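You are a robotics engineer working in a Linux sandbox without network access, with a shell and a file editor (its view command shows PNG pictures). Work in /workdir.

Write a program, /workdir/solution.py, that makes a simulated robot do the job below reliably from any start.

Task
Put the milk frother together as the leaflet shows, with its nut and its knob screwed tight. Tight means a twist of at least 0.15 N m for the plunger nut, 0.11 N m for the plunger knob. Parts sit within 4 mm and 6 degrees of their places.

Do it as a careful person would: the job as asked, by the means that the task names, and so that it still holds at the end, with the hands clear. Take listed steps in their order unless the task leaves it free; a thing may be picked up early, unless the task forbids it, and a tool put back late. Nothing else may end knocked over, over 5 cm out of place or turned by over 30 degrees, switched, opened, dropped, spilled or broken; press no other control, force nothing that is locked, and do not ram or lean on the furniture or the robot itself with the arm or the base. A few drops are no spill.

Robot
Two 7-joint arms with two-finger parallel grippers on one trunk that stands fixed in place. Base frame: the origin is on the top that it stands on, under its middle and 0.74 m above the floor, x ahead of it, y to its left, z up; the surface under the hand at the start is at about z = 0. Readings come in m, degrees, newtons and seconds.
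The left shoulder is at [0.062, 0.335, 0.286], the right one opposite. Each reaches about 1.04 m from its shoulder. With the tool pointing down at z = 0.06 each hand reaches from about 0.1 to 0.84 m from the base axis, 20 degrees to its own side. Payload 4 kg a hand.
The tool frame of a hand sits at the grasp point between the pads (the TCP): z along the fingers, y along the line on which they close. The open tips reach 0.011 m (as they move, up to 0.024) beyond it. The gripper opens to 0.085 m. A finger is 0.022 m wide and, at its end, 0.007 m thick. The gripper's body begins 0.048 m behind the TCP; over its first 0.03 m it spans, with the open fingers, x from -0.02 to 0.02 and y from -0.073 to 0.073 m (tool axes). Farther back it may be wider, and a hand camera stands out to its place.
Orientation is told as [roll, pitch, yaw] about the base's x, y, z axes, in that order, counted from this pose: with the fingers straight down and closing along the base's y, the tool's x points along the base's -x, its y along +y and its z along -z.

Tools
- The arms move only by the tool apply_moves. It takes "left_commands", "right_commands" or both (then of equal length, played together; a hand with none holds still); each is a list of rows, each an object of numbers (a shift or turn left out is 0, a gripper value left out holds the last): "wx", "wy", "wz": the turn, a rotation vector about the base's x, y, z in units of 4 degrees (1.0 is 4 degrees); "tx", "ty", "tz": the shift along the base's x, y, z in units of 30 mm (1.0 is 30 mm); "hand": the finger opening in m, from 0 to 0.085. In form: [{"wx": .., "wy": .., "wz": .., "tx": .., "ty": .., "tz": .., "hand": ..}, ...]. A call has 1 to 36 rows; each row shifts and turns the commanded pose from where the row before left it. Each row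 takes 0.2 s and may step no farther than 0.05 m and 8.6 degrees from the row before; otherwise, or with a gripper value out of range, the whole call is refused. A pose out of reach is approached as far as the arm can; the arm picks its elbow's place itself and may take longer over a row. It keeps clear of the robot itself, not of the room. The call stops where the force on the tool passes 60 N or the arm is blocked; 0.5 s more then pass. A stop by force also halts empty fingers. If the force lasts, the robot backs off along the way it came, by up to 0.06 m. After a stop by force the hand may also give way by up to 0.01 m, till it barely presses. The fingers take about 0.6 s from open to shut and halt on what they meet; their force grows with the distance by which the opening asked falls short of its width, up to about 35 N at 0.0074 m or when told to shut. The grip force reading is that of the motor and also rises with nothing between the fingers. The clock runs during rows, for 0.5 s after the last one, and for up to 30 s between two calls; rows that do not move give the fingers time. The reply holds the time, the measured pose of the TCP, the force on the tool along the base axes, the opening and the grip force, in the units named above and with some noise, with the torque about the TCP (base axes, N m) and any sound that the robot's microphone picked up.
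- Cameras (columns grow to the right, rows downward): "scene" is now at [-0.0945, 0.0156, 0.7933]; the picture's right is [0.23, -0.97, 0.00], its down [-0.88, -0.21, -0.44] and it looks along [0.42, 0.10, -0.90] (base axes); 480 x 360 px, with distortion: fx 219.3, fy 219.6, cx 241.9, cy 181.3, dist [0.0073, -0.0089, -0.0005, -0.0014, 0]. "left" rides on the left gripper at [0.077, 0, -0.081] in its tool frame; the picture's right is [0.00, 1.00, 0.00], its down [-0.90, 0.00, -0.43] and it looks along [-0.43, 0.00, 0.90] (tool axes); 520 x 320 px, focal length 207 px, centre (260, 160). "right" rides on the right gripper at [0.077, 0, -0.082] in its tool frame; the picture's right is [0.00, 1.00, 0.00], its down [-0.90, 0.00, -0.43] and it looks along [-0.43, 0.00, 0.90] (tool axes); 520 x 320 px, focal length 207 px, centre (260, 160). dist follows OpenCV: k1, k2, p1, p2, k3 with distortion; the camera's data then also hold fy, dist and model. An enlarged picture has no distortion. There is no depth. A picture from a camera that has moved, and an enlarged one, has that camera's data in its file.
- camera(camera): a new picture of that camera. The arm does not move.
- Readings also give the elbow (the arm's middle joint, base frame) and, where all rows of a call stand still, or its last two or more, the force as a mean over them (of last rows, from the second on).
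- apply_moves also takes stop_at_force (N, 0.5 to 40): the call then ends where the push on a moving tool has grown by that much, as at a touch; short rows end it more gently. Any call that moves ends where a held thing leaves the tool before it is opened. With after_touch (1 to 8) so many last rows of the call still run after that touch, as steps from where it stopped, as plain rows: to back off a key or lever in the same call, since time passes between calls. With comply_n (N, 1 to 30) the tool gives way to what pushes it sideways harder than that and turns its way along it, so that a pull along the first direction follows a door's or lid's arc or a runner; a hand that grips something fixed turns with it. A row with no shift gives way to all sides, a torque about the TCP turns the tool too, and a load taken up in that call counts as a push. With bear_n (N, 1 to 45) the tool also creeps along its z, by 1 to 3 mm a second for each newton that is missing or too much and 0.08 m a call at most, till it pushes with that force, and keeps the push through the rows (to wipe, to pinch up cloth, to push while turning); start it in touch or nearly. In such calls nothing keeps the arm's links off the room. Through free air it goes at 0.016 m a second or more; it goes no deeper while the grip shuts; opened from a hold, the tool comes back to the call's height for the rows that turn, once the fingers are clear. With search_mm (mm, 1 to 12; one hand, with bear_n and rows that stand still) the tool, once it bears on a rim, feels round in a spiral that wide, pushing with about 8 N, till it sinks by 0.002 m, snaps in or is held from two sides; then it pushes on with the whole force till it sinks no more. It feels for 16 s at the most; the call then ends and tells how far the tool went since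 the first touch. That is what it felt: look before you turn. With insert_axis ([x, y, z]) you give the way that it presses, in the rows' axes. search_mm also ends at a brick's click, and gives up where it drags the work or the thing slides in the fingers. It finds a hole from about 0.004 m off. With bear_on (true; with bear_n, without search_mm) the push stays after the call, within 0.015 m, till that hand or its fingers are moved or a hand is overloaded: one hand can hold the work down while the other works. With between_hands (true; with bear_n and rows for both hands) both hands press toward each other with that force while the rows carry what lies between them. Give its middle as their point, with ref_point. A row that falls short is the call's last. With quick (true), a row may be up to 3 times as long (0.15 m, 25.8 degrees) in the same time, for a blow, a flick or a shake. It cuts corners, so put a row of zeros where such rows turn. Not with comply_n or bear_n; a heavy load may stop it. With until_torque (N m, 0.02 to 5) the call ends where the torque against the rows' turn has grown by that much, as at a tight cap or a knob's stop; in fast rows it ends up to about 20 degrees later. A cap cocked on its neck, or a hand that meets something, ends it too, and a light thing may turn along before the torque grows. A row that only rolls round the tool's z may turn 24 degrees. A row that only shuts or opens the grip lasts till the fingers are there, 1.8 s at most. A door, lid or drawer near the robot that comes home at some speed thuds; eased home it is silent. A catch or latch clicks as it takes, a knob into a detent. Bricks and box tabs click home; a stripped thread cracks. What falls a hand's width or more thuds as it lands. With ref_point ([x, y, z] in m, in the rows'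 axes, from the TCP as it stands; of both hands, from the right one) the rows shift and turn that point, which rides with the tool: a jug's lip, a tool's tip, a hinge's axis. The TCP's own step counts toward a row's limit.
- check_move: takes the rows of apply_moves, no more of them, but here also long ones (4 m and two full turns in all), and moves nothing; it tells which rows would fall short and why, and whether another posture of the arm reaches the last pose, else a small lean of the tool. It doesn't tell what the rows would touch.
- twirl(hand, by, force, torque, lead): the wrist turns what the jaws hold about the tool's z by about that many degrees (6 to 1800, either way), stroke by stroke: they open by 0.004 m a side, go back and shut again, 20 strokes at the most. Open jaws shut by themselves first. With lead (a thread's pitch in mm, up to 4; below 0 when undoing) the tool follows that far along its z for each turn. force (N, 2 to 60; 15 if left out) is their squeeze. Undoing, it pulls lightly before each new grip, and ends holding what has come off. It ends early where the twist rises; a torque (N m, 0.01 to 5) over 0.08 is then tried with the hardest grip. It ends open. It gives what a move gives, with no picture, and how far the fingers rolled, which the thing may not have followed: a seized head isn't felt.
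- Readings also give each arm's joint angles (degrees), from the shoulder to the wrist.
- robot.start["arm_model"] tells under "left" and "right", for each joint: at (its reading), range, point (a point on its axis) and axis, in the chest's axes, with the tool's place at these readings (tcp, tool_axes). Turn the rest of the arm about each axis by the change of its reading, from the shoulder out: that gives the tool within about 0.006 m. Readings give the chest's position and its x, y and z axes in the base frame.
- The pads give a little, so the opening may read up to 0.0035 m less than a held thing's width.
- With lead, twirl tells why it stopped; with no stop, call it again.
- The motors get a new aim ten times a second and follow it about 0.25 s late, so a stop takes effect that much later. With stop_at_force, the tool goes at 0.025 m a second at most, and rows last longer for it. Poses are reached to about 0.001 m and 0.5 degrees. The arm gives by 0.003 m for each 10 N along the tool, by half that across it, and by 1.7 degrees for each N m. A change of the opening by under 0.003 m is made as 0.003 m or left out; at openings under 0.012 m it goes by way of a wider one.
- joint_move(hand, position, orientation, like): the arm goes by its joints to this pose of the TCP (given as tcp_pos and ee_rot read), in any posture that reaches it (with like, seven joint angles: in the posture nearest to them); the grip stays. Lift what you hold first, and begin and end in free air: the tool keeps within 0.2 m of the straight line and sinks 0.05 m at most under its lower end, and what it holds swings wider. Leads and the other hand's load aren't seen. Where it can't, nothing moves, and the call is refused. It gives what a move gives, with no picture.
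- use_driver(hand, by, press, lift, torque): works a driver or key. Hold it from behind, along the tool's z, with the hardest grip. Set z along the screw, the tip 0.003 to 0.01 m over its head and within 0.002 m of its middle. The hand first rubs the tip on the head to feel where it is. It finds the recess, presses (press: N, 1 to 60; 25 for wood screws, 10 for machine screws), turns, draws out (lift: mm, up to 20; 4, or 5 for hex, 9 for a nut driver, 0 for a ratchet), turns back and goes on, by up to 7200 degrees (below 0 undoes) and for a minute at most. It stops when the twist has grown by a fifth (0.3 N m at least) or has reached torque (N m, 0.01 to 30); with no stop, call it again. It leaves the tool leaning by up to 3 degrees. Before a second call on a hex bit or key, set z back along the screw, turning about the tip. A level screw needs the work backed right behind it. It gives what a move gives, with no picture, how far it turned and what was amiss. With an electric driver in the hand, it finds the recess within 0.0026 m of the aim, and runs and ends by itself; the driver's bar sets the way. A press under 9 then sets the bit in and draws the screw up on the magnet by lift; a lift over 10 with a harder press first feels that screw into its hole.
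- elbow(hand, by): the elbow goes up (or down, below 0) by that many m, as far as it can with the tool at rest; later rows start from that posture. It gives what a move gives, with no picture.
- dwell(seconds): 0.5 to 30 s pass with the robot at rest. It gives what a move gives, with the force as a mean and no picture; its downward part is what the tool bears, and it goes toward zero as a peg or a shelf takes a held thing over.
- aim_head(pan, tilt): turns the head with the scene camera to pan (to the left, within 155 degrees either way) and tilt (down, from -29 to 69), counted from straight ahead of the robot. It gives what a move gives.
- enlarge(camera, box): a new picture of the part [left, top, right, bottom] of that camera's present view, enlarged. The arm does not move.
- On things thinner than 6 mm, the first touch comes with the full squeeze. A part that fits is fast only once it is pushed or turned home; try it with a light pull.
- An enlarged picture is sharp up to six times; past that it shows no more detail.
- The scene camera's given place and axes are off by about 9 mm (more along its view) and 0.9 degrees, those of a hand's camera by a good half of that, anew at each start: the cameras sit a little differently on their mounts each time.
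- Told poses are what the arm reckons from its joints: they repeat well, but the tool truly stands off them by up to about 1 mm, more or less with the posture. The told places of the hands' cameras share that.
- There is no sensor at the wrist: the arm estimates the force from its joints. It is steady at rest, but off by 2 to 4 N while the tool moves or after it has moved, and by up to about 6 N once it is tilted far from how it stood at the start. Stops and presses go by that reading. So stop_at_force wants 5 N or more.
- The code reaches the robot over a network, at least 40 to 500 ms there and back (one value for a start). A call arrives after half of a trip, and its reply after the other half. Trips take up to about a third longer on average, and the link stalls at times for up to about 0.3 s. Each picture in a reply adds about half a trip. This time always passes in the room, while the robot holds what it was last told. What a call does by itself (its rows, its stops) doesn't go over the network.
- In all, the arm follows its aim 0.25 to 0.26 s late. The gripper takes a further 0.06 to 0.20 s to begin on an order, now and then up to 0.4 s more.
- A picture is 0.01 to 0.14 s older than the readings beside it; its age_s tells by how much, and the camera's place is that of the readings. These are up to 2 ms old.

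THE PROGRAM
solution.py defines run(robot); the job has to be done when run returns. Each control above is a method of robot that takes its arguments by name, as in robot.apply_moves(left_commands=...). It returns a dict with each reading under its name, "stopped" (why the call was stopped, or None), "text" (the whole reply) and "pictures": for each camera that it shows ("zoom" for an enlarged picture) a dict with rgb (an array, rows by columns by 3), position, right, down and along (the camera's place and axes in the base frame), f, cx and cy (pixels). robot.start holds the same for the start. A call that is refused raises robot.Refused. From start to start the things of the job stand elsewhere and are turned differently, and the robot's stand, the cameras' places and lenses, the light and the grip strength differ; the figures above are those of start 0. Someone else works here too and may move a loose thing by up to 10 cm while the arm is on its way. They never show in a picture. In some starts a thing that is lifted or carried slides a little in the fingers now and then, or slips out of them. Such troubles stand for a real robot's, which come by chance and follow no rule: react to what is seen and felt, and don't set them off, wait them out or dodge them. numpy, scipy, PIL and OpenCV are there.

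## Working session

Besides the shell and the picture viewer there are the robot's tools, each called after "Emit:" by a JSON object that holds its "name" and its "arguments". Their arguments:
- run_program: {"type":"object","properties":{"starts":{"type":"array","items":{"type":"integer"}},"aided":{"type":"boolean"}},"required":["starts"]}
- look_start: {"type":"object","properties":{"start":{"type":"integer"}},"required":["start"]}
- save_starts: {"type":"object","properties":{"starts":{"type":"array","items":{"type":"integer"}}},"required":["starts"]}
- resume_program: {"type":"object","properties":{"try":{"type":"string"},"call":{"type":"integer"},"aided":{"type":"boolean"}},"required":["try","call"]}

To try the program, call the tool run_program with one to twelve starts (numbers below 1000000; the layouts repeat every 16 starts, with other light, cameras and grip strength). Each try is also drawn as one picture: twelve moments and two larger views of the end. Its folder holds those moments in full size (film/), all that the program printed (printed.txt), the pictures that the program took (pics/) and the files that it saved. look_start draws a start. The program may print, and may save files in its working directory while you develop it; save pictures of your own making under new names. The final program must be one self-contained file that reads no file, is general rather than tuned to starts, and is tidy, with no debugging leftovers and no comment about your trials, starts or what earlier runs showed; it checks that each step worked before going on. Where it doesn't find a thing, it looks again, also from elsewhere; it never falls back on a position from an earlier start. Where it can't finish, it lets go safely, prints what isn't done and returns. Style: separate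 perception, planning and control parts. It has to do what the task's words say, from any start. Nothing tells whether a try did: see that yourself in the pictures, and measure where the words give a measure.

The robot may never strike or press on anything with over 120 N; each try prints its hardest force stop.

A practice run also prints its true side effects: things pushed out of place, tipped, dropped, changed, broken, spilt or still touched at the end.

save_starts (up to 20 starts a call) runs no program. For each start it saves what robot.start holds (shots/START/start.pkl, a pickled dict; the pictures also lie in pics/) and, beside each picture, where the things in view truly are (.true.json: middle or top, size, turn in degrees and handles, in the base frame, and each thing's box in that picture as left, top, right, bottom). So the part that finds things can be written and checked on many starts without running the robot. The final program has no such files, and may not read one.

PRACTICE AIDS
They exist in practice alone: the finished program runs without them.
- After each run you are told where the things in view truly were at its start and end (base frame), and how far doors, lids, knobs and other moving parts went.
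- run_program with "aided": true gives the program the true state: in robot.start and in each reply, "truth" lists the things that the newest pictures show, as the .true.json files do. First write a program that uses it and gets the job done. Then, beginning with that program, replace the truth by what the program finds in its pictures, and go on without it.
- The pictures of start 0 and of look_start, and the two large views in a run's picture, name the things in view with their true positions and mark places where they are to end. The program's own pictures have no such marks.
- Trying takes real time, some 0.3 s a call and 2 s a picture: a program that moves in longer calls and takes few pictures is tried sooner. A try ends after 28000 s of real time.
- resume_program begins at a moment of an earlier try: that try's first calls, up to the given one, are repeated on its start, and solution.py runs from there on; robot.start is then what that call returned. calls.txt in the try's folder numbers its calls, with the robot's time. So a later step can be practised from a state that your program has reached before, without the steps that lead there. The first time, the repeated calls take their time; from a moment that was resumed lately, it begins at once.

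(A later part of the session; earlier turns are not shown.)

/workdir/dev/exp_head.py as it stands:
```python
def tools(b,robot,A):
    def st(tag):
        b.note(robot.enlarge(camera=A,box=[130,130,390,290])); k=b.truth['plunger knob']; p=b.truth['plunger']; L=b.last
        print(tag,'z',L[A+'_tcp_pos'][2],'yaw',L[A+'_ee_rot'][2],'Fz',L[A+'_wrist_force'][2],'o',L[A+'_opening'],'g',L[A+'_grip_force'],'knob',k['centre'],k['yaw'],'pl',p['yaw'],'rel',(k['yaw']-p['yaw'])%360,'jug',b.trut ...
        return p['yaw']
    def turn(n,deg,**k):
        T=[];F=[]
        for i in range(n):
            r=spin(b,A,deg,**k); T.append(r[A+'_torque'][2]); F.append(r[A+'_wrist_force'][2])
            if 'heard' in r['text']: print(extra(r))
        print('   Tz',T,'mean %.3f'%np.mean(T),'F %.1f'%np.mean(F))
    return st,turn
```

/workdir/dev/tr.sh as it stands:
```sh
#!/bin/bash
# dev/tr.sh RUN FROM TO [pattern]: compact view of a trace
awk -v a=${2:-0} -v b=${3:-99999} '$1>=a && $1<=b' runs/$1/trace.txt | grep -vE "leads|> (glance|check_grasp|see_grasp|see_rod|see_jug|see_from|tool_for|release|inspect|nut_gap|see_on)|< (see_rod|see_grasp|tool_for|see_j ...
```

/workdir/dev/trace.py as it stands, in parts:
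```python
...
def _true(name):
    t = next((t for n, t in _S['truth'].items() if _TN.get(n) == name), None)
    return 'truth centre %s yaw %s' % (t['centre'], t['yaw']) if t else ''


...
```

```bash
cd /workdir; for s in 32 33 34 38 39; do echo == $s; awk '/> screw_knob/{f=1} f' runs/028_start$s/trace.txt | grep -E "standing|TROUBLE" | head -17 | sed -E 's/ +/ /g; s/standing knob //; s/truth centre//; s/score//' | cut -c1-120; done | head -90
```

```text
== 32
 454 823.3 [316.1 218.9 158.3] moved [-0.3 0.3 -0.2]  0.56  [0.315, 0.22, 0.172] yaw 176.0
 465 845.9 [315. 218.9 158.2] moved [-1.1 0. -0.1]  0.75  [0.315, 0.22, 0.172] yaw -131.0
 474 867.5 [315.9 219.1 158. ] moved [ 0.9 0.1 -0.2]  0.75  [0.315, 0.22, 0.172] yaw -78.0
 485 890.2 [316. 218.5 158.1] moved [ 0.1 -0.6 0.2]  0.73  [0.316, 0.219, 0.172] yaw -26.0
 496 913.6 [316.2 217.7 157.9] moved [ 0.2 -0.7 -0.2]  0.76  [0.316, 0.218, 0.171] yaw 27.0
 507 936.3 [316.5 217.2 157.4] moved [ 0.3 -0.5 -0.5]  0.74  [0.316, 0.218, 0.171] yaw 81.0
 518 958.9 [315.9 216.6 157. ] moved [-0.5 -0.7 -0.4]  0.74  [0.316, 0.217, 0.171] yaw 133.0
 528 981.3 [315.6 216.5 156.6] moved [-0.3 -0.1 -0.4]  0.76  [0.316, 0.217, 0.17] yaw -173.0
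 539 1003.9 [315.5 216.2 156.2] moved [-0.1 -0.2 -0.4]  0.78  [0.316, 0.217, 0.17] yaw -119.0
 550 1026.7 [315.5 216.1 156. ] moved [-0. -0.1 -0.2]  0.75  [0.315, 0.217, 0.17] yaw -65.0
 561 1049.2 [314.9 215.7 155.9] moved [-0.6 -0.3 -0.1]  0.74  [0.315, 0.216, 0.169] yaw -12.0
 572 1072.1 [315.1 215.2 155.5] moved [ 0.2 -0.6 -0.5]  0.74  [0.315, 0.216, 0.169] yaw 42.0
 583 1095.5 [315.3 215.1 155.4] moved [ 0.2 -0.1 -0.1]  0.76  [0.315, 0.216, 0.169] yaw 96.0
 594 1118.6 [315.6 214.8 155.4] moved [ 0.3 -0.3 0.1]  0.73  [0.315, 0.215, 0.169] yaw 149.0
 605 1142.0 [316.4 214. 155.1] moved [ 0.8 -0.8 -0.4]  0.71  [0.316, 0.215, 0.169] yaw -157.0
 615 1164.1 [316.3 214.4 155.3] moved [-0.1 0.4 0.2]  0.71  [0.316, 0.215, 0.168] yaw -103.0
 616 1165.5 TROUBLE the knob does not run down its thread
== 33
 468 915.8 [217.8 27.1 158.4] moved [ 0.4 0.2 -0. ]  0.53  [0.218, 0.027, 0.172] yaw 44.0
 479 940.1 [217.4 27.3 158.8] moved [-0.4 0.2 0.4]  0.65  [0.218, 0.027, 0.172] yaw 97.0
 490 964.3 [217.4 27. 158.4] moved [ 0. -0.3 -0.4]  0.52  [0.218, 0.027, 0.172] yaw 150.0
 501 989.0 [218. 27.3 158. ] moved [ 0.6 0.2 -0.4]  0.53  [0.218, 0.027, 0.172] yaw -157.0
 512 1013.9 [217.9 26.9 158.3] moved [-0.1 -0.3 0.2]  0.53  [0.218, 0.027, 0.171] yaw -104.0
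 523 1038.7 [218.8 27.3 158.2] moved [ 0.9 0.3 -0.1]  0.62  [0.219, 0.027, 0.171] yaw -52.0
 534 1063.5 [217.9 27.6 158. ] moved [-0.9 0.4 -0.3]  0.71  [0.218, 0.027, 0.171] yaw 1.0
 545 1088.0 [216.8 28.4 157.7] moved [-1.1 0.7 -0.3]  0.54  [0.217, 0.028, 0.171] yaw 56.0
 556 1112.6 [216.3 28. 157.9] moved [-0.5 -0.3 0.2]  0.62  [0.217, 0.028, 0.171] yaw 109.0
 567 1137.1 [215.7 29. 157.4] moved [-0.6 1. -0.5]  0.53  [0.216, 0.029, 0.171] yaw 161.0
 578 1161.4 [215.4 29.1 157. ] moved [-0.3 0.1 -0.4]  0.52  [0.216, 0.029, 0.171] yaw -145.0
 588 1184.9 [214.7 29.1 157.4] moved [-0.7 0. 0.4]  0.63  [0.215, 0.029, 0.17] yaw -91.0
 599 1209.1 [214.6 28.8 157.3] moved [-0.1 -0.3 -0.1]  0.70  [0.215, 0.029, 0.17] yaw -38.0
 610 1233.9 [214.4 29.2 157.1] moved [-0.2 0.5 -0.2]  0.71  [0.215, 0.029, 0.17] yaw 15.0
 621 1257.9 [214.4 29.2 156.7] moved [-0. -0. -0.4]  0.66  [0.215, 0.029, 0.17] yaw 68.0
 632 1282.5 [213.8 29.6 156.7] moved [-0.6 0.3 0. ]  0.69  [0.214, 0.03, 0.17] yaw 122.0
 634 1285.3 TROUBLE the knob does not run down its thread
== 34
 390 761.0 [296. 170. 158.7] moved [ 0.7 -0.7 -0.4]  0.60  [0.295, 0.17, 0.172] yaw 109.0
 400 785.1 [296.5 169.9 158.5] moved [ 0.5 -0.1 -0.2]  0.53  [0.295, 0.17, 0.171] yaw 166.0
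 410 808.6 [296.7 170. 158.2] moved [ 0.2 0.1 -0.2]  0.70  [0.296, 0.17, 0.171] yaw -137.0
 420 832.2 [297.5 170.1 157.5] moved [ 0.8 0.1 -0.7]  0.50  [0.296, 0.17, 0.171] yaw -80.0
 430 856.0 [297.8 170.2 157.5] moved [ 0.3 0.1 -0. ]  0.66  [0.297, 0.17, 0.171] yaw -22.0
 440 881.0 [298.3 171.3 157.3] moved [ 0.5 1.1 -0.2]  0.53  [0.297, 0.171, 0.17] yaw 35.0
 450 905.0 [298.1 171.9 156.4] moved [-0.2 0.7 -1. ]  0.52  [0.297, 0.172, 0.17] yaw 93.0
 460 928.6 [299.2 171.5 156.6] moved [ 1.1 -0.4 0.2]  0.69  [0.298, 0.171, 0.17] yaw 151.0
 470 952.8 [299.2 171.9 156.2] moved [ 0. 0.4 -0.4]  0.67  [0.298, 0.172, 0.169] yaw -152.0
 480 976.4 [300.2 172.6 155.6] moved [ 1. 0.7 -0.6]  0.61  [0.299, 0.172, 0.169] yaw -95.0
 489 998.7 [301.4 173.2 155. ] moved [ 1.1 0.6 -0.7]  0.52  [0.3, 0.173, 0.168] yaw -37.0
 499 1022.2 [301.6 174.3 155. ] moved [ 0.2 1.1 -0. ]  0.70  [0.3, 0.174, 0.168] yaw 22.0
 509 1045.5 [302.1 174. 154.7] moved [ 0.5 -0.3 -0.2]  0.61  [0.301, 0.174, 0.168] yaw 79.0
== 38
 389 857.8 [251.1 170.9 158.5] moved [-2.3 -1.2 -0.4]  0.52  [0.252, 0.171, 0.172] yaw 107.0
 399 883.3 [251.9 172. 158.5] moved [ 0.8 1.1 -0. ]  0.51  [0.253, 0.172, 0.172] yaw 172.0
 409 908.6 [251.6 173.2 158.6] moved [-0.2 1.2 0.1]  0.50  [0.252, 0.173, 0.171] yaw -122.0
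 419 934.8 [251.4 173.6 158.3] moved [-0.2 0.4 -0.3]  0.49  [0.251, 0.173, 0.171] yaw -59.0
 429 960.7 [250.2 173.7 157.7] moved [-1.2 0.2 -0.6]  0.51  [0.251, 0.174, 0.171] yaw 1.0
 439 986.6 [250.5 174.1 157.9] moved [0.3 0.4 0.2]  0.49  [0.25, 0.174, 0.171] yaw 60.0
 449 1012.0 [249.8 174.7 157. ] moved [-0.7 0.5 -0.9]  0.51  [0.251, 0.175, 0.17] yaw 118.0
 458 1036.5 [250.4 175.2 156.7] moved [ 0.6 0.5 -0.2]  0.51  [0.25, 0.175, 0.17] yaw 174.0
 468 1062.7 [249.4 174.3 156. ] moved [-1. -0.9 -0.7]  0.51  [0.25, 0.174, 0.169] yaw -131.0
 478 1088.0 [248.7 174. 156. ] moved [-0.7 -0.4 -0. ]  0.50  [0.249, 0.174, 0.169] yaw -81.0
 489 1114.6 [248.9 173.9 155.4] moved [ 0.2 -0. -0.6]  0.51  [0.25, 0.174, 0.168] yaw -30.0
 500 1141.8 [248.3 173.3 155. ] moved [-0.6 -0.6 -0.4]  0.50  [0.249, 0.173, 0.168] yaw 20.0
 509 1166.2 [249. 175.4 154.6] moved [ 0.7 2.1 -0.4]  0.51  [0.249, 0.175, 0.168] yaw 69.0
 519 1192.1 [247.8 175.3 154.7] moved [-1.2 -0.1 0.1]  0.49  [0.249, 0.175, 0.167] yaw 117.0
 528 1216.9 [248.1 176. 153.9] moved [ 0.3 0.7 -0.8]  0.50  [0.248, 0.176, 0.167] yaw 163.0
 539 1243.4 [249. 176.7 153.6] moved [ 0.9 0.7 -0.3]  0.49  [0.249, 0.176, 0.166] yaw -151.0
 541 1246.9 TROUBLE the knob does not run down its thread
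== 39
 388 742.0 [204.3 8.2 159.3] moved [-1.6 -1.2 0.6]  0.64  [0.204, 0.009, 0.172] yaw 142.0
 399 765.6 [204.3 7.5 159. ] moved [ 0.1 -0.7 -0.3]  0.66  [0.204, 0.008, 0.172] yaw -165.0
 408 787.0 [204.8 7.4 158.8] moved [ 0.5 -0.1 -0.2]  0.55  [0.204, 0.008, 0.172] yaw -113.0
 419 810.6 [204.7 7.2 158.8] moved [-0.1 -0.3 0. ]  0.73  [0.204, 0.008, 0.172] yaw -61.0
 430 834.4 [204.8 6.7 158.8] moved [ 0.1 -0.5 -0. ]  0.53  [0.205, 0.007, 0.172] yaw -10.0
 441 858.1 [205.5 5.6 158.8] moved [ 0.7 -1. 0. ]  0.63  [0.205, 0.006, 0.172] yaw 42.0
 452 881.4 [205.7 5.2 158.2] moved [ 0.2 -0.4 -0.5]  0.71  [0.205, 0.006, 0.171] yaw 94.0
 463 904.9 [206.9 5.6 158.1] moved [ 1.2 0.4 -0.1]  0.52  [0.206, 0.006, 0.171] yaw 148.0
 472 926.3 [206.9 5.4 157.8] moved [-0. -0.2 -0.3]  0.58  [0.206, 0.006, 0.171] yaw -159.0
 483 950.4 [206.5 4.7 157.7] moved [-0.4 -0.6 -0.1]  0.52  [0.206, 0.005, 0.171] yaw -108.0
 494 974.3 [207.3 4.1 157.4] moved [ 0.8 -0.6 -0.3]  0.53  [0.207, 0.005, 0.171] yaw -57.0
 505 998.1 [207.9 3.9 157.5] moved [ 0.7 -0.2 0.2]  0.54  [0.208, 0.004, 0.17] yaw -5.0
 515 1020.8 [208.4 3.7 157.2] moved [ 0.5 -0.2 -0.4]  0.54  [0.208, 0.004, 0.17] yaw 47.0
 526 1044.4 [208.1 3.6 157. ] moved [-0.3 -0.1 -0.2]  0.53  [0.208, 0.004, 0.17] yaw 101.0
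 537 1068.5 [209.1 2.6 156.9] moved [ 1. -1. -0.]  0.64  [0.208, 0.003, 0.17] yaw 153.0
 547 1091.0 [209. 2.6 156.7] moved [-0.2 0. -0.2]  0.53  [0.209, 0.003, 0.17] yaw -155.0
 550 1094.6 TROUBLE the knob does not run down its thread
```

```bash
cd /workdir && W=175 dev/tr.sh 028_start32 440 478 | grep -vE "truth (coarse|fine|sieve|frother l|plunger nut)"; ls dev runs | head -70 | tr '\n' ' '
```

```text
 440 797.1 * truth plunger knob [0.369, 0.221, 0.259] 129.0 [0.03, 0.03, 0.026]
 440 797.1  go right [368.5 220.8 274.2] tilt 179.7 | at [368.2 221.2 273.7] tilt 179.7 open 0.0288 grip 19.7 F [-0.9 0.8 0.1] q [51 52 -37 37 29 96 160]
 441 797.1 standing lid [315.4 218.7 107] moved [1 -4.7 -0] score 0.61 truth centre [0.315, 0.22, 0.121] yaw 54.0
 442 797.1 standing rod end [315.9 219 14] moved [0.5 0.3 0] score 0.74 truth centre [0.316, 0.22, 0.089] yaw -124.0
 443 797.1 held knob [369.2 221.2 245.3] tilt 0.1 in tool [-0.5 -0.7 28.4] tilt 179.8 moved [0.9 -0.8 -0.1] score 0.67 truth centre [0.369, 0.221, 0.259] yaw 129.0
 444 800.7 * truth plunger knob [0.315, 0.219, 0.181] 129.0 [0.03, 0.03, 0.026]
 445 801.7  go right [315 219 195.4] tilt 179.8 | at [315.1 219.1 195.7] tilt 179.9 open 0.0288 grip 19.5 F [-0.6 0.8 -1.4] q [50 50 -37 58 28 80 150]
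 446 804.2 * truth plunger knob [0.316, 0.219, 0.172] 128.0 [0.03, 0.03, 0.026]
 446 804.2 ! stopped: row 10 force | z 0.1869 F [-1.2, 0.0, 1.2] []
 446 804.2  touch right [315 219 183.4] tilt 179.8 -> True | at [315.5 218.7 186.9] tilt 179.9 open 0.0288 grip 20.1 F [-1.2 0 1.2] q [50 51 -37 58 29 79 150]
 446 804.2 < start_on_rod -> [368.2 221.2 273.7] tilt 179.7 cpu 2.8
 446 804.2 < attempt -> True cpu 10.4
 446 804.2 > attempt screw the knob tight .
 446 804.2 > screw_knob
 447 805.0  grip right 0 | at [315.5 218.8 186.9] tilt 179.9 open 0.0288 grip 20.1 F [-1.3 0 1.1] q [50 51 -37 58 29 79 150]
 448 812.8 * truth plunger [0.315, 0.219, 0.089] -26.0 [0.066, 0.066, 0.15]
 448 812.8 * truth plunger knob [0.315, 0.219, 0.172] -175.0 [0.03, 0.03, 0.026]
 449 813.6 * truth plunger [0.315, 0.22, 0.089] -34.0 [0.066, 0.066, 0.15]
 449 813.6 * truth plunger knob [0.315, 0.22, 0.172] 176.0 [0.03, 0.03, 0.026]
 449 813.6  spin right -0.0009 | at [315.2 219.1 186.5] tilt 179.8 open 0.0288 grip 19.8 F [-0.9 0.3 -1.3] q [79 48 31 60 -23 77 -132]
 450 814.7  grip right 0.042 | at [315.2 219 186.7] tilt 179.8 open 0.0420 grip 0.0 F [-1.1 0.5 -1.5] q [79 48 31 60 -23 77 -132]
 451 818.5  spin right 0 | at [315.7 218.6 187] tilt 179.9 open 0.0420 grip 0.1 F [-2.3 0.3 0.3] q [66 46 2 59 -1 75 -13]
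 453 823.3  spin right 0 | at [315 218.7 186.9] tilt 179.7 open 0.0420 grip 0.1 F [-1.2 0.8 -0.1] q [50 51 -37 59 29 78 145]
 454 823.3 standing knob [316.1 218.9 158.3] moved [-0.3 0.3 -0.2] score 0.56 truth centre [0.315, 0.22, 0.172] yaw 176.0
 457 826.7  go right [316.1 218.9 186.3] tilt 180.0 | at [315.4 218.4 187] tilt 179.6 open 0.0420 grip 0.1 F [-1.2 1.4 -0.6] q [50 51 -37 59 29 78 145]
 458 827.8  grip right 0 | at [315.9 219.6 186.9] tilt 179.7 open 0.0296 grip 19.5 F [-2.5 -0.5 -0.5] q [50 51 -37 58 29 79 146]
 459 835.6 * truth plunger [0.316, 0.22, 0.089] 88.0 [0.066, 0.066, 0.15]
 459 835.6 * truth plunger knob [0.316, 0.22, 0.172] -123.0 [0.03, 0.03, 0.026]
 460 836.3 * truth plunger [0.316, 0.22, 0.089] 80.0 [0.066, 0.066, 0.15]
 460 836.3 * truth plunger knob [0.316, 0.22, 0.172] -131.0 [0.03, 0.03, 0.026]
 460 836.3  spin right -0.0009 | at [315.9 219.6 186.6] tilt 179.6 open 0.0296 grip 20.2 F [0.4 1.5 -0.5] q [79 48 32 61 -24 77 -131]
 461 837.3  grip right 0.042 | at [315.9 219.6 186.5] tilt 179.8 open 0.0424 grip 0.0 F [-0.6 -1.5 -1.8] q [79 48 32 60 -24 78 -131]
 462 841.1  spin right 0 | at [315.7 219.2 187.1] tilt 179.8 open 0.0424 grip 0.0 F [-0.5 0.7 -0.6] q [66 46 1 59 -1 75 -14]
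 464 845.9  spin right 0 | at [315.7 219.1 187] tilt 179.7 open 0.0424 grip 0.1 F [-2.1 0.4 -0.7] q [50 51 -37 59 29 78 145]
 465 845.9 standing knob [315 218.9 158.2] moved [-1.1 0 -0.1] score 0.75 truth centre [0.315, 0.22, 0.172] yaw -131.0
 466 847.4  go right [315 218.9 186.2] tilt 180.0 | at [315 218.7 186.3] tilt 179.9 open 0.0424 grip 0.1 F [-1 0 -2] q [50 51 -37 58 28 79 145]
 467 849.2  grip right 0 | at [314.9 218.7 186.3] tilt 179.9 open 0.0296 grip 20.2 F [-1.1 0 -2.1] q [50 51 -37 58 28 79 145]
 468 857.0 * truth plunger [0.315, 0.22, 0.089] 164.0 [0.066, 0.066, 0.15]
 468 857.0 * truth plunger knob [0.315, 0.22, 0.172] -70.0 [0.03, 0.03, 0.026]
 469 857.8 * truth plunger [0.315, 0.22, 0.089] 156.0 [0.066, 0.066, 0.15]
 469 857.8 * truth plunger knob [0.315, 0.219, 0.172] -78.0 [0.03, 0.03, 0.026]
 469 857.8  spin right -0.0009 | at [315.1 218.9 186.1] tilt 179.8 open 0.0296 grip 19.7 F [-2.7 0.3 -0.9] q [79 48 31 60 -23 77 -132]
 470 858.9  grip right 0.042 | at [315.2 218.9 186.3] tilt 179.8 open 0.0416 grip 0.0 F [-2.7 0.3 -0.8] q [79 48 31 60 -23 77 -132]
 471 862.7  spin right 0 | at [315.3 219.7 186.4] tilt 179.9 open 0.0416 grip 0.0 F [-0.7 0.3 -1.6] q [66 46 1 59 -1 75 -13]
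 473 867.5  spin right 0 | at [315.1 218.5 186.2] tilt 180.0 open 0.0416 grip 0.1 F [0.8 0.6 0.9] q [50 51 -37 59 29 79 145]
 474 867.5 standing knob [315.9 219.1 158] moved [0.9 0.1 -0.2] score 0.75 truth centre [0.315, 0.22, 0.172] yaw -78.0
 477 870.8  go right [315.9 219.1 186] tilt 180.0 | at [316 218.5 187] tilt 180.0 open 0.0416 grip 0.0 F [-1.5 0.4 -0.7] q [50 51 -37 58 29 79 146]
 478 872.0  grip right 0 | at [315.9 218.6 187] tilt 180.0 open 0.0296 grip 20.0 F [-1.5 0.7 -0.2] q [50 51 -37 58 29 79 146]
dev: build.sh data_run.py dbg_plan.py dry.py exp_head.py fake.py ld.py lib0.py m.png m2.png m3.png mont.py ortho.py plan_test.py recm.py sheet.py sheet0.png sheet1.png stub.py su.py t1.py tr.sh trace.py x.sh  runs: 002_start1 003_start1 004_start1 005_start1 006_start4 007_start4 008_start4 009_start4 010_start4 011_start4 012_start4 013_start4 014_start4 015_start4 016_start4 017_start4 018_start4 019_start4 020_start4 021_start16 021_start17 021_start25 021_start29 022_start29 023_start29 024_start18 024_start19 024_start20 024_start21 024_start22 024_start23 024_start24 024_start26 024_start27 024_start28 024_start29 024_start31 025_start20 026_start20 026_start23 026_start26 026_start27 026_start29 
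```

```bash
cd /workdir && grep -n -B2 -A12 -i "knob" dev/exp_head.py | grep -iE "bear|tz|press" | head; W=200 dev/tr.sh 028_start41 0 45 "start|swing|rest|TROUB|rim|> (cal|vis)| go " | head -40; grep leads runs/028_start41/trace.txt | sed -n '3,5p' | cut -c1-600
```

```text
11-        print('   Tz',T,'mean %.3f'%np.mean(T),'F %.1f'%np.mean(F))
 1 1.3  go left [411.2 356.1 360] tilt 179.9 | at [411.3 355.5 360.4] tilt 179.9 open 0.0853 grip 0.0 F [1.3 -0.4 0.9] q [112 -34 77 93 33 95 145]
 2 2.4  go right [368.6 -75.3 360] tilt 180.0 | at [368.9 -75.5 359.9] tilt 180.0 open 0.0853 grip 0.1 F [-0.2 -0.7 1.4] q [28 13 -14 83 3 85 138]
 9 2.4 > visit [296.2 115.2 0]
 9 2.4 start look round Plan(right 2 [57 31 0 61 -0 89 123])
 10 12.3  swing right [346.2 115.2 330] tilt 180.0 | at [346.4 115.4 329.7] tilt 179.7 open 0.0853 grip 0.1 F [1.7 -0.8 1.2] q [58 31 1 60 -0 89 123]
 11 12.3 > visit [295.2 136.2 0]
 11 12.3 start look round Plan(right 0 [58 34 0 56 -0 91 122])
 12 14.5  go right [345.2 136.2 330] tilt 180.0 | at [344.6 135.9 330.4] tilt 179.7 open 0.0853 grip 0.2 F [0.6 -1 0.6] q [59 33 1 56 -0 90 122]
 12 14.5  swing right [345.2 136.2 330] tilt 180.0 | at [344.6 135.9 330.4] tilt 179.7 open 0.0853 grip 0.2 F [0.6 -1 0.6] q [59 33 1 56 -0 90 122]
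 13 14.5 > visit [118.4 -40.6 0]
 13 14.5 start look round Plan(right 3 [72 3 0 99 -0 78 138])
 14 18.5  swing right [161.7 -15.6 330] tilt 180.0 | at [161.3 -16.1 330.3] tilt 179.8 open 0.0853 grip 0.0 F [2 0.9 1.4] q [65 3 -8 99 0 78 138]
 15 18.5 > visit [472 313 0]
 15 18.5 > visit [153.8 277.6 0]
 15 18.5 < rest left array(374, 4) cpu 0.3
 15 18.5 start make room None
 15 18.5 TROUBLE no way was found to make room
 15 18.5 TROUBLE no way was found to make room
 16 21.4  go left [411.3 355.5 360] tilt 179.9 | at [411.3 355.9 359.4] tilt 179.9 open 0.0853 grip 0.1 F [1.4 0.1 0.7] q [112 -34 77 93 33 95 145]
 17 22.5  go right [161.6 -15.9 360] tilt 179.9 | at [161.5 -15.8 359.9] tilt 179.9 open 0.0853 grip 0.0 F [-0.2 0.6 1.1] q [64 3 -8 94 0 83 138]
 24 22.5 > visit [309.2 130.2 0]
 24 22.5 start look round Plan(right 2 [57 34 0 55 -0 91 123])
 25 33.7  swing right [359.2 130.2 330] tilt 180.0 | at [359.9 130.1 329.1] tilt 179.8 open 0.0853 grip 0.1 F [-0.7 -1.7 1.2] q [57 34 1 55 -1 91 124]
 26 33.7 > visit [295 136 0]
 26 33.7 start look round Plan(right 0 [58 33 0 56 -0 90 122])
 27 36.0  go right [345 136 330] tilt 180.0 | at [344.3 135.8 330.7] tilt 179.7 open 0.0853 grip 0.1 F [1.3 0.1 0.5] q [59 33 1 57 -0 90 122]
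 27 36.0  swing right [345 136 330] tilt 180.0 | at [344.3 135.8 330.7] tilt 179.7 open 0.0853 grip 0.1 F [1.3 0.1 0.5] q [59 33 1 57 -0 90 122]
 28 36.0 > visit [118.2 -40.8 0]
 28 36.0 start look round Plan(right 2 [72 3 0 99 -0 78 138])
 29 39.9  swing right [161.5 -15.8 330] tilt 180.0 | at [161 -16 330.2] tilt 179.8 open 0.0853 grip 0.0 F [1.9 1.7 0.7] q [66 3 -6 99 0 78 137]
 30 39.9 > visit [471.8 312.8 0]
 30 39.9 > visit [153.6 277.4 0]
 30 39.9 < rest left array(374, 4) cpu 0.4
 30 39.9 start make room None
 30 39.9 TROUBLE no way was found to make room
 30 39.9 TROUBLE no way was found to make room
 31 42.7  go left [411.3 355.8 360] tilt 179.9 | at [411.2 355.5 360.4] tilt 179.9 open 0.0853 grip 0.0 F [1 -0.3 0.4] q [112 -34 77 93 33 95 145]
 32 43.9  go right [161.1 -15.9 360] tilt 179.8 | at [161 -16.3 360.2] tilt 179.8 open 0.0853 grip 0.0 F [1.1 0.2 -0.3] q [66 2 -6 94 0 83 138]
 39 43.9 > visit [309.2 130.2 0]
 39 43.9 start look round Plan(right 2 [57 34 0 55 -0 91 123])
   6    2.4            leads {'jug': [(0.21, [295, 114]), (0.21, [296, 115])], 'plunger': [(0.05, [391, 156]), (0.04, [392, 157])], 'coarse sieve': [(1.0, [589, 254]), (0.15, [589, 278])], 'spacer': [(0.4, [279, -42]), (0.39, [280, -43])], 'fine sieve': [(0.63, [463, 314]), (0.31, [462, 315])], 'nut': [(0.34, [471, 296]), (0.33, [445, 328])], 'lid': [(0.37, [231, 8]), (0.36, [232, 7])], 'knob': [(0.27, [199, 150]), (0.26, [198, 149])]}
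   7    2.4          leads {'jug': [(0.21, [295, 114]), (0.21, [296, 115])], 'plunger': [(0.05, [391, 156]), (0.04, [392, 157])], 'coarse sieve': [(1.0, [589, 254]), (0.15, [589, 278])], 'spacer': [(0.4, [279, -42]), (0.39, [280, -43])], 'fine sieve': [(0.61, [462, 315]), (0.32, [463, 314])], 'nut': [(0.3, [573, 268]), (0.3, [148, -69])], 'lid': [(0.37, [231, 8]), (0.36, [232, 7])], 'knob': [(0.27, [199, 150]), (0.26, [198, 149])]}
   8    2.4          leads {'jug': [(0.21, [295, 114]), (0.21, [295, 114])], 'plunger': [(0.05, [391, 156]), (0.05, [391, 156])], 'coarse sieve': [(1.0, [589, 254]), (0.5, [589, 254])], 'spacer': [(0.4, [279, -42]), (0.39, [280, -43])], 'fine sieve': [(0.63, [463, 314]), (0.31, [462, 315])], 'nut': [(0.34, [471, 296]), (0.33, [445, 328])], 'lid': [(0.37, [231, 8]), (0.36, [232, 7])], 'knob': [(0.27, [199, 150]), (0.26, [198, 149])]}
```

```bash
cd /workdir && W=200 dev/tr.sh 028_start37 0 60 "start|swing|rest|TROUB|rim|> (cal|vis)" | head -30; grep leads runs/028_start37/trace.txt | sed -n '3,5p' | cut -c1-300
```

```text
 9 2.2 > visit [308.5 137.5 0]
 9 2.2 start look round Plan(right 1 [57 35 0 54 0 92 123])
 10 10.9  swing right [358.5 137.5 330] tilt 180.0 | at [357.9 138.2 330.1] tilt 180.0 open 0.0852 grip 0.0 F [-0.9 0.2 0.2] q [57 35 -0 54 0 92 123]
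 11 10.9 > visit [303.5 136.5 0]
 11 10.9 start look round Plan(right 0 [58 34 0 55 0 91 122])
 12 12.8  swing right [353.5 136.5 330] tilt 180.0 | at [354.8 135.5 329.8] tilt 180.0 open 0.0852 grip 0.0 F [1 0.7 0] q [58 34 -0 55 0 91 122]
 13 12.8 > visit [126.7 -40.3 0]
 13 12.8 start look round Plan(right 3 [71 4 0 99 0 78 139])
 14 16.6  swing right [170 -15.3 330] tilt 180.0 | at [170.1 -15.3 329.8] tilt 179.9 open 0.0852 grip 0.1 F [0.9 1 0.6] q [66 4 -5 98 0 78 139]
 15 16.6 > visit [480.3 313.3 0]
 15 16.6 > visit [162.1 277.9 0]
 15 16.6 < rest left array(374, 4) -> Plan(left 28 [-35 -4 0 112 0 72 155]) cpu 0.3
 15 16.6 start make room Plan(left 28 [-35 -4 0 112 0 72 155])
 16 25.4  swing left [281.2 484.9 300] tilt 180.0 | at [281.1 484.9 299.7] tilt 179.7 open 0.0852 grip 0.1 F [-1 1.3 2.6] q [-27 -4 7 112 1 72 154]
 16 25.4 start look round Plan(right 4 [76 44 0 37 0 99 74])
 17 29.4  swing right [205.4 252.9 330] tilt 180.0 | at [205.3 253.1 329.6] tilt 179.8 open 0.0852 grip 0.1 F [1.5 -1.1 -0.5] q [76 44 2 37 -2 99 75]
 18 29.4 > visit [-50.1 65.8 0]
 18 29.4 < rest right array(374, 4) -> Plan(right 3 [30 6 0 90 0 84 30]) cpu 0.2
 18 29.4 start make room Plan(right 3 [30 6 0 90 0 84 30])
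 19 33.5  swing right [371.8 -150 360] tilt 180.0 | at [371.5 -150.4 360.1] tilt 179.9 open 0.0852 grip 0.1 F [0.5 1.4 -1.3] q [30 6 1 90 0 84 30]
 19 33.5 start look round Plan(left 14 [123 -16 0 115 0 81 147])
 20 41.1  swing left [-50.1 165.8 330] tilt 180.0 | at [-50.4 166 330] tilt 179.9 open 0.0852 grip 0.0 F [-0.7 -0.5 0.4] q [120 -15 -3 115 -1 80 148]
 21 41.1 > visit [374.2 490.1 0]
 21 41.1 start look round Plan(left 9 [-31 0 0 102 0 78 31])
 22 49.6  swing left [324.2 490.1 330] tilt 180.0 | at [324.5 490.5 330] tilt 179.8 open 0.0852 grip 0.0 F [-0.6 0.1 -0.5] q [-17 -0 15 102 -0 78 32]
 23 49.6 > visit [77.2 -231.2 0]
 23 49.6 < rest right array(374, 4) cpu 0.3
 23 49.6 start make room None
 23 49.6 TROUBLE no way was found to make room
 23 49.6 TROUBLE no way was found to make room
   6    2.2            leads {'jug': [(0.24, [309, 138]), (0.22, [309, 138])], 'plunger': [], 'coarse sieve': [(0.36, [483, 212]), (0.36, [483, 214])], 'spacer': [(0.4, [146, -93]), (0.4, [147, -94])], 'fine sieve': [(0.4, [431, 318]), (0.4, [431, 318])], 'nut': [(0.39, [188, -65]), (0.39, [189, -64
   7    2.2          leads {'jug': [(0.24, [309, 138]), (0.22, [309, 138])], 'plunger': [], 'coarse sieve': [(0.36, [483, 212]), (0.36, [483, 214])], 'spacer': [(0.4, [146, -93]), (0.4, [147, -94])], 'fine sieve': [(0.4, [431, 318]), (0.4, [431, 318])], 'nut': [(0.39, [188, -65]), (0.39, [189, -64])
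   8    2.2          leads {'jug': [(0.24, [309, 138]), (0.24, [309, 138])], 'plunger': [], 'coarse sieve': [(0.36, [481, 212]), (0.36, [483, 212])], 'spacer': [(0.4, [146, -93]), (0.4, [147, -94])], 'fine sieve': [(0.4, [431, 318]), (0.4, [431, 318])], 'nut': [(0.39, [188, -65]), (0.39, [189, -64])
```

```bash
cd /workdir && awk '/> attempt put the coarse/{f=1} /TROUBLE/{if(f){print; exit}} f' runs/028_start36/trace.txt | grep -vE "leads|> (glance|inspect)" | sed -E 's/ +/ /g' | cut -c1-190; echo; awk '/> attempt put the nut/{f=1} /> take/{if(f){print; exit}} f' runs/028_start36/trace.txt | grep -E "lying|start |TROUB|doubt|visit|truth plunger nut" | sed -E 's/ +/ /g' | cut -c1-150; grep leads runs/028_start36/trace.txt | tail -1 | cut -c1-400
```

```text
 61 113.4 > attempt put the coarse sieve on the rod .
 61 113.4 > onto_rod coarse sieve
 61 113.4 > fetch coarse sieve
 61 113.4 > pick coarse sieve (left, right)
 61 113.4 > approach coarse sieve (left, right)
 61 113.4 start reach the coarse sieve Plan(left 2 [ 11. 21. 0. 93. 0. 66. -101.])
 62 118.6 . swing left [489.5 241.5 240. ] tilt 180.0 -> None | at [489.3 241.9 239.8] tilt 179.8 open 0.0167 grip 0.0 F [-1.1 0.2 2.9] q [ 12. 21. 1. 93. -0. 66. -102.]
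 63 120.1 . grip left 0.04 -> None | at [489. 241.4 240. ] tilt 179.8 open 0.0400 grip 0.1 F [-1.3 -0.1 3. ] q [ 12. 21. 1. 93. -0. 66. -102.]
 65 122.7 . go left [489.5 241.5 124. ] tilt 180.0 -> None | at [489.9 241.5 124.2] tilt 179.8 open 0.0400 grip 0.1 F [-2.8 -1.5 0.8] q [ 12. 30. 1. 104. -1. 46. -101.]
 66 122.7 lying coarse sieve [484. 243.1 10. ] tilt 0.0 score 0.68 truth centre [0.483, 0.243, 0.016] yaw -135.0
 66 122.7 < inspect -> True cpu 0.3
 66 122.7 < approach -> (left, Plan(left 1 [ 11. 20. 0. 94. 0. 65. -86.])) cpu 3.6
 66 122.7 > take left coarse sieve [484. 243.1 10. ] tilt 0.0 array(3, 4, 4)
 67 126.7 * truth coarse sieve [0.419, 0.23, 0.016] -131.0 [0.068, 0.068, 0.011]
 69 129.2 . go left [484. 243.1 54. ] tilt 180.0 -> None | at [483. 242.9 53. ] tilt 179.9 open 0.0400 grip 0.1 F [-0.2 1.3 1.2] q [ 9. 37. -3. 108. 3. 35. -89.]
 70 131.2 . touch left 0.003 -> False | at [484.7 242.7 39.1] tilt 179.6 open 0.0400 grip 0.0 F [-1.7 1.3 2.4] q [ 10. 39. -2. 109. 3. 32. -90.]
 71 132.6 . grip left 0 -> None | at [484.8 242.6 39.2] tilt 179.4 open 0.0000 grip 21.9 F [-1.2 0.7 1.4] q [ 10. 39. -2. 108. 3. 33. -90.]
 71 132.6 TROUBLE the hand missed the coarse sieve

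 150 270.5 start reach the nut Plan(left 10 [ 72. 8. 0. 112. -11. 64. -66.])
 153 280.1 start reach the nut Plan(right 52 [ 37. 22. 0. 98. -29. 54. 84.])
 158 290.8 lying nut [365.7 116.1 22.1] tilt 84.4 score 0.32 truth centre [0.24, -0.062, 0.017] yaw -123.0
 158 290.8 lying nut [357.1 88. 22.3] tilt 74.8 score 0.22 truth centre [0.24, -0.062, 0.017] yaw -123.0
 158 290.8 > doubt nut
 159 295.3 start make room Plan(right 2 [ 10. -6. 0. 102. -0. 84. 110.])
 160 299.6 start reach the nut Plan(left 24 [ 13. 51. 0. 39. 0. 90. -88.])
 163 304.9 > visit [-75.9 22.9 0. ] 0.24
 163 304.9 start look round Plan(left 30 [123. -3. 0. 123. -0. 60. 147.] via)
 166 325.9 < visit -> left cpu 0.6
 167 325.9 lying nut [122.2 -43.1 19.9] tilt 51.6 score 0.29 truth centre [0.24, -0.062, 0.017] yaw -123.0
 167 325.9 lying nut [123.4 -49.3 10.8] tilt 55.4 score 0.32 truth centre [0.24, -0.062, 0.017] yaw -123.0
 167 325.9 > doubt nut
 170 325.9 start reach the nut Plan(left 15 [139. 11. 0. 111. 14. 73. 36.])
 173 343.1 start reach the nut Plan(right 13 [ 84. 10. 0. 109. 0. 61. -69.])
 179 357.4 start reach the nut Plan(left 9 [136. 10. 0. 112. 10. 75. 25.])
 185 366.7 start reach the nut Plan(left 10 [135. 12. 0. 112. 6. 80. 13.])
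 188 376.3 TROUBLE no way was found to take the nut
 188 376.3 TROUBLE no way was found to take the nut
 188 376.3 TROUBLE no way was found to take the nut
 188 376.3 TROUBLE no way was found to take the nut
 191 376.3 > visit [287.5 63.5 0. ]
 191 376.3 start look round Plan(right 2 [ 66. 17. 0. 82. 0. 81. -66.])
 193 383.4 < visit -> right cpu 0.8
 193 383.4 start reach the nut Plan(right 4 [ 56. 6. 0. 113. -0. 61. -86.])
 198 392.4 lying nut [239.3 -62.4 10. ] tilt 0.0 score 0.56 truth centre [0.24, -0.062, 0.017] yaw -123.0
 196  389.7                leads {'jug': [(0.47, [315, 149]), (0.15, [44, 5])], 'nut': [(0.98, [239, -61]), (0.48, [239, -65])], 'lid': [(0.94, [275, 33]), (0.47, [275, 33])], 'knob': [(0.34, [135, -83]), (0.33, [143, -31])]}
```

```bash
cd /workdir && cat > dev/leadstat.py <<'E'
"""true vs false lead scores in traces"""
import re,sys,glob,ast,numpy as np
TN={'frother jug':'jug','plunger':'plunger','coarse sieve':'coarse sieve','fine sieve':'fine sieve','sieve spacer':'spacer','frother lid':'lid','plunger nut':'nut','plunger knob':'knob'}
for f in sorted(glob.glob(f'/workdir/runs/{sys.argv[1]}/trace.txt')):
    T={};true={};false={}
    for l in open(f):
        m=re.search(r'\* truth (.*?) \[(.*?)\] (\S+)',l)
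        if m and m.group(1) in TN:
            c=np.array(eval(m.group(2)))[:2]*1000
            if m.group(1)=='frother jug': a=np.radians(float(m.group(3))+90); c=c-19*np.array([np.cos(a),np.sin(a)])
            T[TN[m.group(1)]]=c
        m=re.search(r'^\s*(\d+).* leads (\{.*\})',l)
        if m:
            for n,ls in ast.literal_eval(m.group(2)).items():
                for s,p in ls:
                    if s==1.0 or n not in T: continue
                    if np.hypot(*(T[n]-p))<40: true[n]=max(true.get(n,0),s)
                    elif s>false.get(n,(0,))[0]: false[n]=(s,p,int(m.group(1)))
    print(f.split('/')[-2],' | '.join('%s %.2f/%s'%(n[:4],true.get(n,0),'%.2f%s@%d'%false[n] if n in false and false[n][0]>.25 else '-') for n in TN.values()).replace(', ',','))
E
python dev/leadstat.py '028*'
```

```text
028_start32 jug 0.61/- | plun 0.56/- | coar 0.97/- | fine 0.99/- | spac 0.99/- | lid 0.87/- | nut 0.97/0.49[360,171]@15 | knob 0.51/0.37[507,382]@153
028_start33 jug 0.59/- | plun 0.56/- | coar 0.99/- | fine 0.98/- | spac 0.99/0.50[353,41]@124 | lid 0.93/- | nut 0.98/0.48[323,-194]@11 | knob 0.73/0.39[221,-228]@396
028_start34 jug 0.74/- | plun 0.54/- | coar 0.99/- | fine 0.90/- | spac 0.99/- | lid 0.94/0.32[530,415]@336 | nut 0.99/0.60[505,319]@35 | knob 0.73/0.30[137,-25]@336
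028_start36 jug 0.65/- | plun 0.58/- | coar 0.99/0.50[484,243]@76 | fine 0.99/- | spac 0.99/- | lid 0.95/0.40[-68,-3]@43 | nut 0.98/0.59[418,110]@5 | knob 0.43/0.35[506,314]@103
028_start37 jug 0.49/- | plun 0.59/- | coar 0.98/- | fine 0.99/- | spac 0.99/- | lid 0.95/0.55[71,-75]@21 | nut 0.98/0.67[371,109]@49 | knob 0.69/0.34[505,307]@86
028_start38 jug 0.51/- | plun 0.57/- | coar 0.99/- | fine 0.97/- | spac 0.95/- | lid 0.96/- | nut 0.98/0.27[309,236]@61 | knob 0.61/0.32[253,430]@61
028_start39 jug 0.69/- | plun 0.58/- | coar 0.99/- | fine 0.75/- | spac 0.99/- | lid 0.91/- | nut 0.98/0.45[267,-157]@151 | knob 0.68/0.29[208,-228]@11
028_start41 jug 0.35/- | plun 0.57/- | coar 0.50/- | fine 0.97/- | spac 0.99/- | lid 0.95/0.53[76,-75]@51 | nut 0.79/0.57[102,-107]@51 | knob 0.69/0.35[131,-26]@48
```

```bash
cd /workdir && awk '/> attempt put the spacer/{f=1} /> carry_to_jug/{if(f){print; exit}} f' runs/028_start32/trace.txt | grep -E "lying|start |TROUB|doubt|visit|truth sieve sp|held|take|set_down" | sed -E 's/ +/ /g; s/truth centre//' | cut -c1-150; echo; awk '/> attempt put the coarse/{f=1} /> attempt put the spacer/{if(f){print; exit}} f' runs/028_start33/trace.txt | grep -E "lying|start |TROUB|doubt|visit|truth coarse|held|take|set_down|stopped|go " | sed -E 's/ +/ /g; s/truth centre//' | cut -c1-170 | head -24
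```

```text
 88 138.7 start reach the spacer Plan(left 3 [ 9. 25. 0. 86. -0. 68. -99.])
 93 147.7 lying spacer [521.9 257.3 9. ] tilt 89.7 score 0.61  [0.528, 0.252, 0.008] yaw -124.0
 94 150.7 > visit [521.9 257.3 9. ] 0.24
 94 150.7 start look round Plan(left 0 [ 15. 26. 0. 85. -0. 69. -105.])
 96 152.0 < visit -> left cpu 0.5
 97 152.0 lying spacer [522.3 256.7 9.1] tilt 89.8 score 0.57  [0.528, 0.252, 0.008] yaw -124.0
 97 152.0 > visit [522.3 256.7 9.1] 0.24
 97 152.0 start look round Plan(left 0 [ 15. 26. 0. 85. -0. 69. -105.])
 99 154.6 < visit -> left cpu 0.6
 100 154.6 lying spacer [522.4 256.7 9.1] tilt 89.9 score 0.57  [0.528, 0.252, 0.008] yaw -124.0
 100 154.6 > visit [522.4 256.7 9.1] 0.24
 100 154.6 start look round Plan(left 0 [ 15. 26. 0. 85. -0. 69. -105.])
 102 157.3 < visit -> left cpu 0.5
 103 157.3 lying spacer [531.6 250.7 10.2] tilt 89.7 score 0.56  [0.528, 0.252, 0.008] yaw -124.0
 103 157.3 start reach the spacer Plan(left 40 [-11. 6. 0. 125. -49. 32. -96.])
 108 166.8 lying spacer [520.3 257.7 8.6] tilt 89.9 score 0.58  [0.528, 0.252, 0.008] yaw -124.0
 109 170.0 > visit [520.3 257.7 8.6] 0.24
 109 170.0 start look round Plan(left 3 [ 13. 20. 0. 95. -0. 65. -43.])
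 111 173.6 < visit -> left cpu 0.6
 112 173.6 lying spacer [522.2 256.3 9.1] tilt 89.5 score 0.51  [0.528, 0.252, 0.008] yaw -124.0
 112 173.6 > visit [522.2 256.3 9.1] 0.24
 112 173.6 start look round Plan(left 0 [ 13. 20. 0. 95. -0. 65. -43.])
 114 176.6 < visit -> left cpu 0.6
 115 176.6 lying spacer [531.4 250.3 9.2] tilt 89.9 score 0.51  [0.528, 0.252, 0.008] yaw -124.0
 115 176.6 start reach the spacer Plan(left 41 [-11. 6. 0. 126. -50. 32. -95.])
 120 186.3 lying spacer [520.4 257.6 8.6] tilt 89.9 score 0.56  [0.528, 0.252, 0.008] yaw -124.0
 121 189.8 TROUBLE no way was found to take the spacer
 121 189.8 TROUBLE no way was found to take the spacer
 121 189.8 TROUBLE no way was found to take the spacer
 121 189.8 TROUBLE no way was found to take the spacer
 121 189.8 > visit [520.4 257.6 8.6] 0.24
 121 189.8 start look round Plan(left 3 [ 13. 20. 0. 95. -0. 65. -43.])
 123 193.8 < visit -> left cpu 0.6
 124 193.8 lying spacer [522.2 256.3 9.1] tilt 90.0 score 0.52  [0.528, 0.252, 0.008] yaw -124.0
 124 193.8 > visit [522.2 256.3 9.1] 0.24
 124 193.8 start look round Plan(left 0 [ 13. 20. 0. 95. -0. 65. -43.])
 126 196.6 < visit -> left cpu 0.6
 127 196.6 lying spacer [531.2 250.4 10. ] tilt 87.5 score 0.52  [0.528, 0.252, 0.008] yaw -124.0
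 127 196.6 start reach the spacer Plan(left 41 [-24. 15. 0. 119. -54. 50. -90.])
 132 206.1 lying spacer [529.5 251.5 8.5] tilt 89.9 score 0.55  [0.528, 0.252, 0.008] yaw -124.0
 132 206.1 > take left spacer [529.5 251.5 8.5] tilt 89.9 array(3, 4, 4)
 137 215.2 * truth sieve spacer [0.526, 0.255, 0.008] -122.0 [0.018, 0.018, 0.011]
 138 219.1 * truth sieve spacer [0.485, 0.282, 0.221] -122.0 [0.018, 0.018, 0.011]
 139 219.1 held spacer [487. 280.4 220.4] tilt 89.9 in tool [ 4. 0.5 20.9] tilt 125.0 moved [-1.7 2.4 -0.3] score 0.60  [0.485, 0.282, 0.221] yaw -122
 139 219.1 > set_down
 139 219.1 start put the spacer down Plan(left 24 [ 24. 30. 0. 89. 24. 87. -141.])
 140 226.4 * truth sieve spacer [0.439, 0.313, 0.229] 136.0 [0.018, 0.018, 0.011]
 141 230.0 * truth sieve spacer [0.439, 0.314, 0.028] 136.0 [0.018, 0.018, 0.011]
 142 231.9 * truth sieve spacer [0.439, 0.313, 0.024] 136.0 [0.018, 0.018, 0.011]
 143 233.2 * truth sieve spacer [0.442, 0.306, 0.016] 129.0 [0.018, 0.018, 0.011]
 144 235.6 start reach the spacer Plan(left 4 [-19. 12. 0. 111. -23. 60. -79.])
 149 244.9 lying spacer [441.3 307.6 10. ] tilt 0.0 score 0.66  [0.442, 0.306, 0.016] yaw 129.0
 150 249.1 start reach the spacer Plan(left 1 [ 3. 14. 0. 103. -0. 63. -63.])
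 155 255.6 lying spacer [441.5 307.4 10. ] tilt 0.0 score 0.66  [0.442, 0.306, 0.016] yaw 129.0
 155 255.6 > take left spacer [441.5 307.4 10. ] tilt 0.0 array(3, 4, 4)
 161 268.2 * truth sieve spacer [0.441, 0.308, 0.22] 128.0 [0.018, 0.018, 0.011]
 162 268.2 held spacer [440.4 308.8 214.7] tilt 0.0 in tool [ 0.2 -1. 25.8] tilt 179.9 moved [-0.8 0.8 0. ] score 0.69  [0.441, 0.308, 0.22] yaw 128.0

 68 106.6 start reach the coarse sieve Plan(right 2 [ 68. 41. 0. 59. 0. 80. 127.])
 72 116.0 . go right [278.7 211.6 124. ] tilt 180.0 -> None | at [278.3 211. 122.7] tilt 179.6 open 0.0400 grip 0.0 F [-0.2 0. 0.5] q [ 66. 46. -3. 71. 2. 63. 126.]
 73 116.0 lying coarse sieve [269.8 212.7 10. ] tilt 0.0 score 0.72  [0.27, 0.213, 0.016] yaw -90.0
 73 116.0 > take right coarse sieve [269.8 212.7 10. ] tilt 0.0 array(3, 4, 4)
 76 122.1 . go right [269.8 212.7 54. ] tilt 180.0 -> None | at [269.3 212.8 54.8] tilt 179.7 open 0.0400 grip 0.1 F [ 1.2 0.7 -0.3] q [ 67. 51. -3. 75. 3. 53. 124.]
 79 129.2 * truth coarse sieve [0.27, 0.213, 0.216] -90.0 [0.068, 0.068, 0.011]
 79 129.2 . go right [269.8 212.7 240. ] tilt 180.0 -> None | at [270.2 213.2 239.5] tilt 179.9 open 0.0192 grip 34.7 F [ 1.1 -1. 0.5] q [ 67. 41. -4. 60. 3. 80. 125.]
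 80 129.2 held coarse sieve [269.7 213. 210.6] tilt 0.0 in tool [ 0.4 -0.1 28.9] tilt 179.8 moved [ 0.1 -0.6 0.2] score 0.53  [0.27, 0.213, 0.216] yaw -90.0
 80 129.2 start fit the coarse sieve Plan(right 2 [ 58. 15. 0. 96. 0. 70. 152.])
 81 132.1 * truth coarse sieve [0.279, 0.153, 0.016] -107.0 [0.068, 0.068, 0.011]
 81 132.1 ! stopped: stopped (right hand): the held thing left the tool; the commanded pose is now the measured one | z 0.2603 F [1.9, -0.9, 1.6] []
 81 132.1 TROUBLE the right arm was stopped: stopped (right hand): the held thing left the tool; the commanded pose is now the measured one
 81 132.1 TROUBLE the right arm was stopped: stopped (right hand): the held thing left the tool; the commanded pose is now the measured one
 81 132.1 TROUBLE the right arm was stopped: stopped (right hand): the held thing left the tool; the commanded pose is now the measured one
 81 132.1 TROUBLE the right arm was stopped: stopped (right hand): the held thing left the tool; the commanded pose is now the measured one
 84 132.1 > visit [300.9 154.3 0. ]
 84 132.1 start look round Plan(right 1 [ 59. 37. 0. 50. 0. 93. 121.])
 86 137.8 < visit -> right cpu 0.9
 86 137.8 start reach the coarse sieve Plan(right 1 [ 65. 33. 0. 74. 0. 73. 100.])
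 90 147.0 . go right [279.9 151.3 124. ] tilt 180.0 -> None | at [279.9 151.3 123.8] tilt 179.7 open 0.0400 grip 0.1 F [ 0.3 -1.1 0.4] q [64. 40. -2. 85. 1. 56. 99.]
 91 147.0 lying coarse sieve [279.2 152.7 10. ] tilt 0.0 score 0.69  [0.279, 0.153, 0.016] yaw -107.0
 91 147.0 > take right coarse sieve [279.2 152.7 10. ] tilt 0.0 array(3, 4, 4)
 93 152.2 . go right [279.2 152.7 54. ] tilt 180.0 -> None | at [279.4 152.9 53.9] tilt 179.8 open 0.0400 grip 0.0 F [ 0.8 -0.6 0.3] q [ 62. 46. -5. 87. 4. 47. 111.]
 96 158.9 * truth coarse sieve [0.28, 0.152, 0.216] -108.0 [0.068, 0.068, 0.011]
```

```bash
cd /workdir && cat runs/028_start32/pics/003_zoom.json | head -c 600; echo; cat >> dev/ld.py <<'E'
import json,re
def pic(run,n,name='zoom'):
    b=f'/workdir/runs/{run}/pics/%03d_{name}'%n; d=json.load(open(b+'.json')); d['rgb']=cv2.imread(b+'.png')[:,:,::-1]
    return d
def first_truth(run):
    T={}
    for l in open(f'/workdir/runs/{run}/trace.txt'):
        m=re.search(r'\* truth (.*?) (\[.*?\]) (\S+) (\[.*\])',l)
        if m and m.group(1) not in T: T[m.group(1)]=dict(name=m.group(1),centre=eval(m.group(2)),yaw=float(m.group(3)),size=eval(m.group(4)))
    return T
E
```

```text
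{"position": [-0.0943, 0.0139, 0.793], "right": [0.2069, -0.9784, 0.0], "down": [-0.8812, -0.1864, -0.4345], "along": [0.4251, 0.0899, -0.9007], "f": 184.2, "cx": 240.1, "cy": 180.0, "age_s": 0.026}
```

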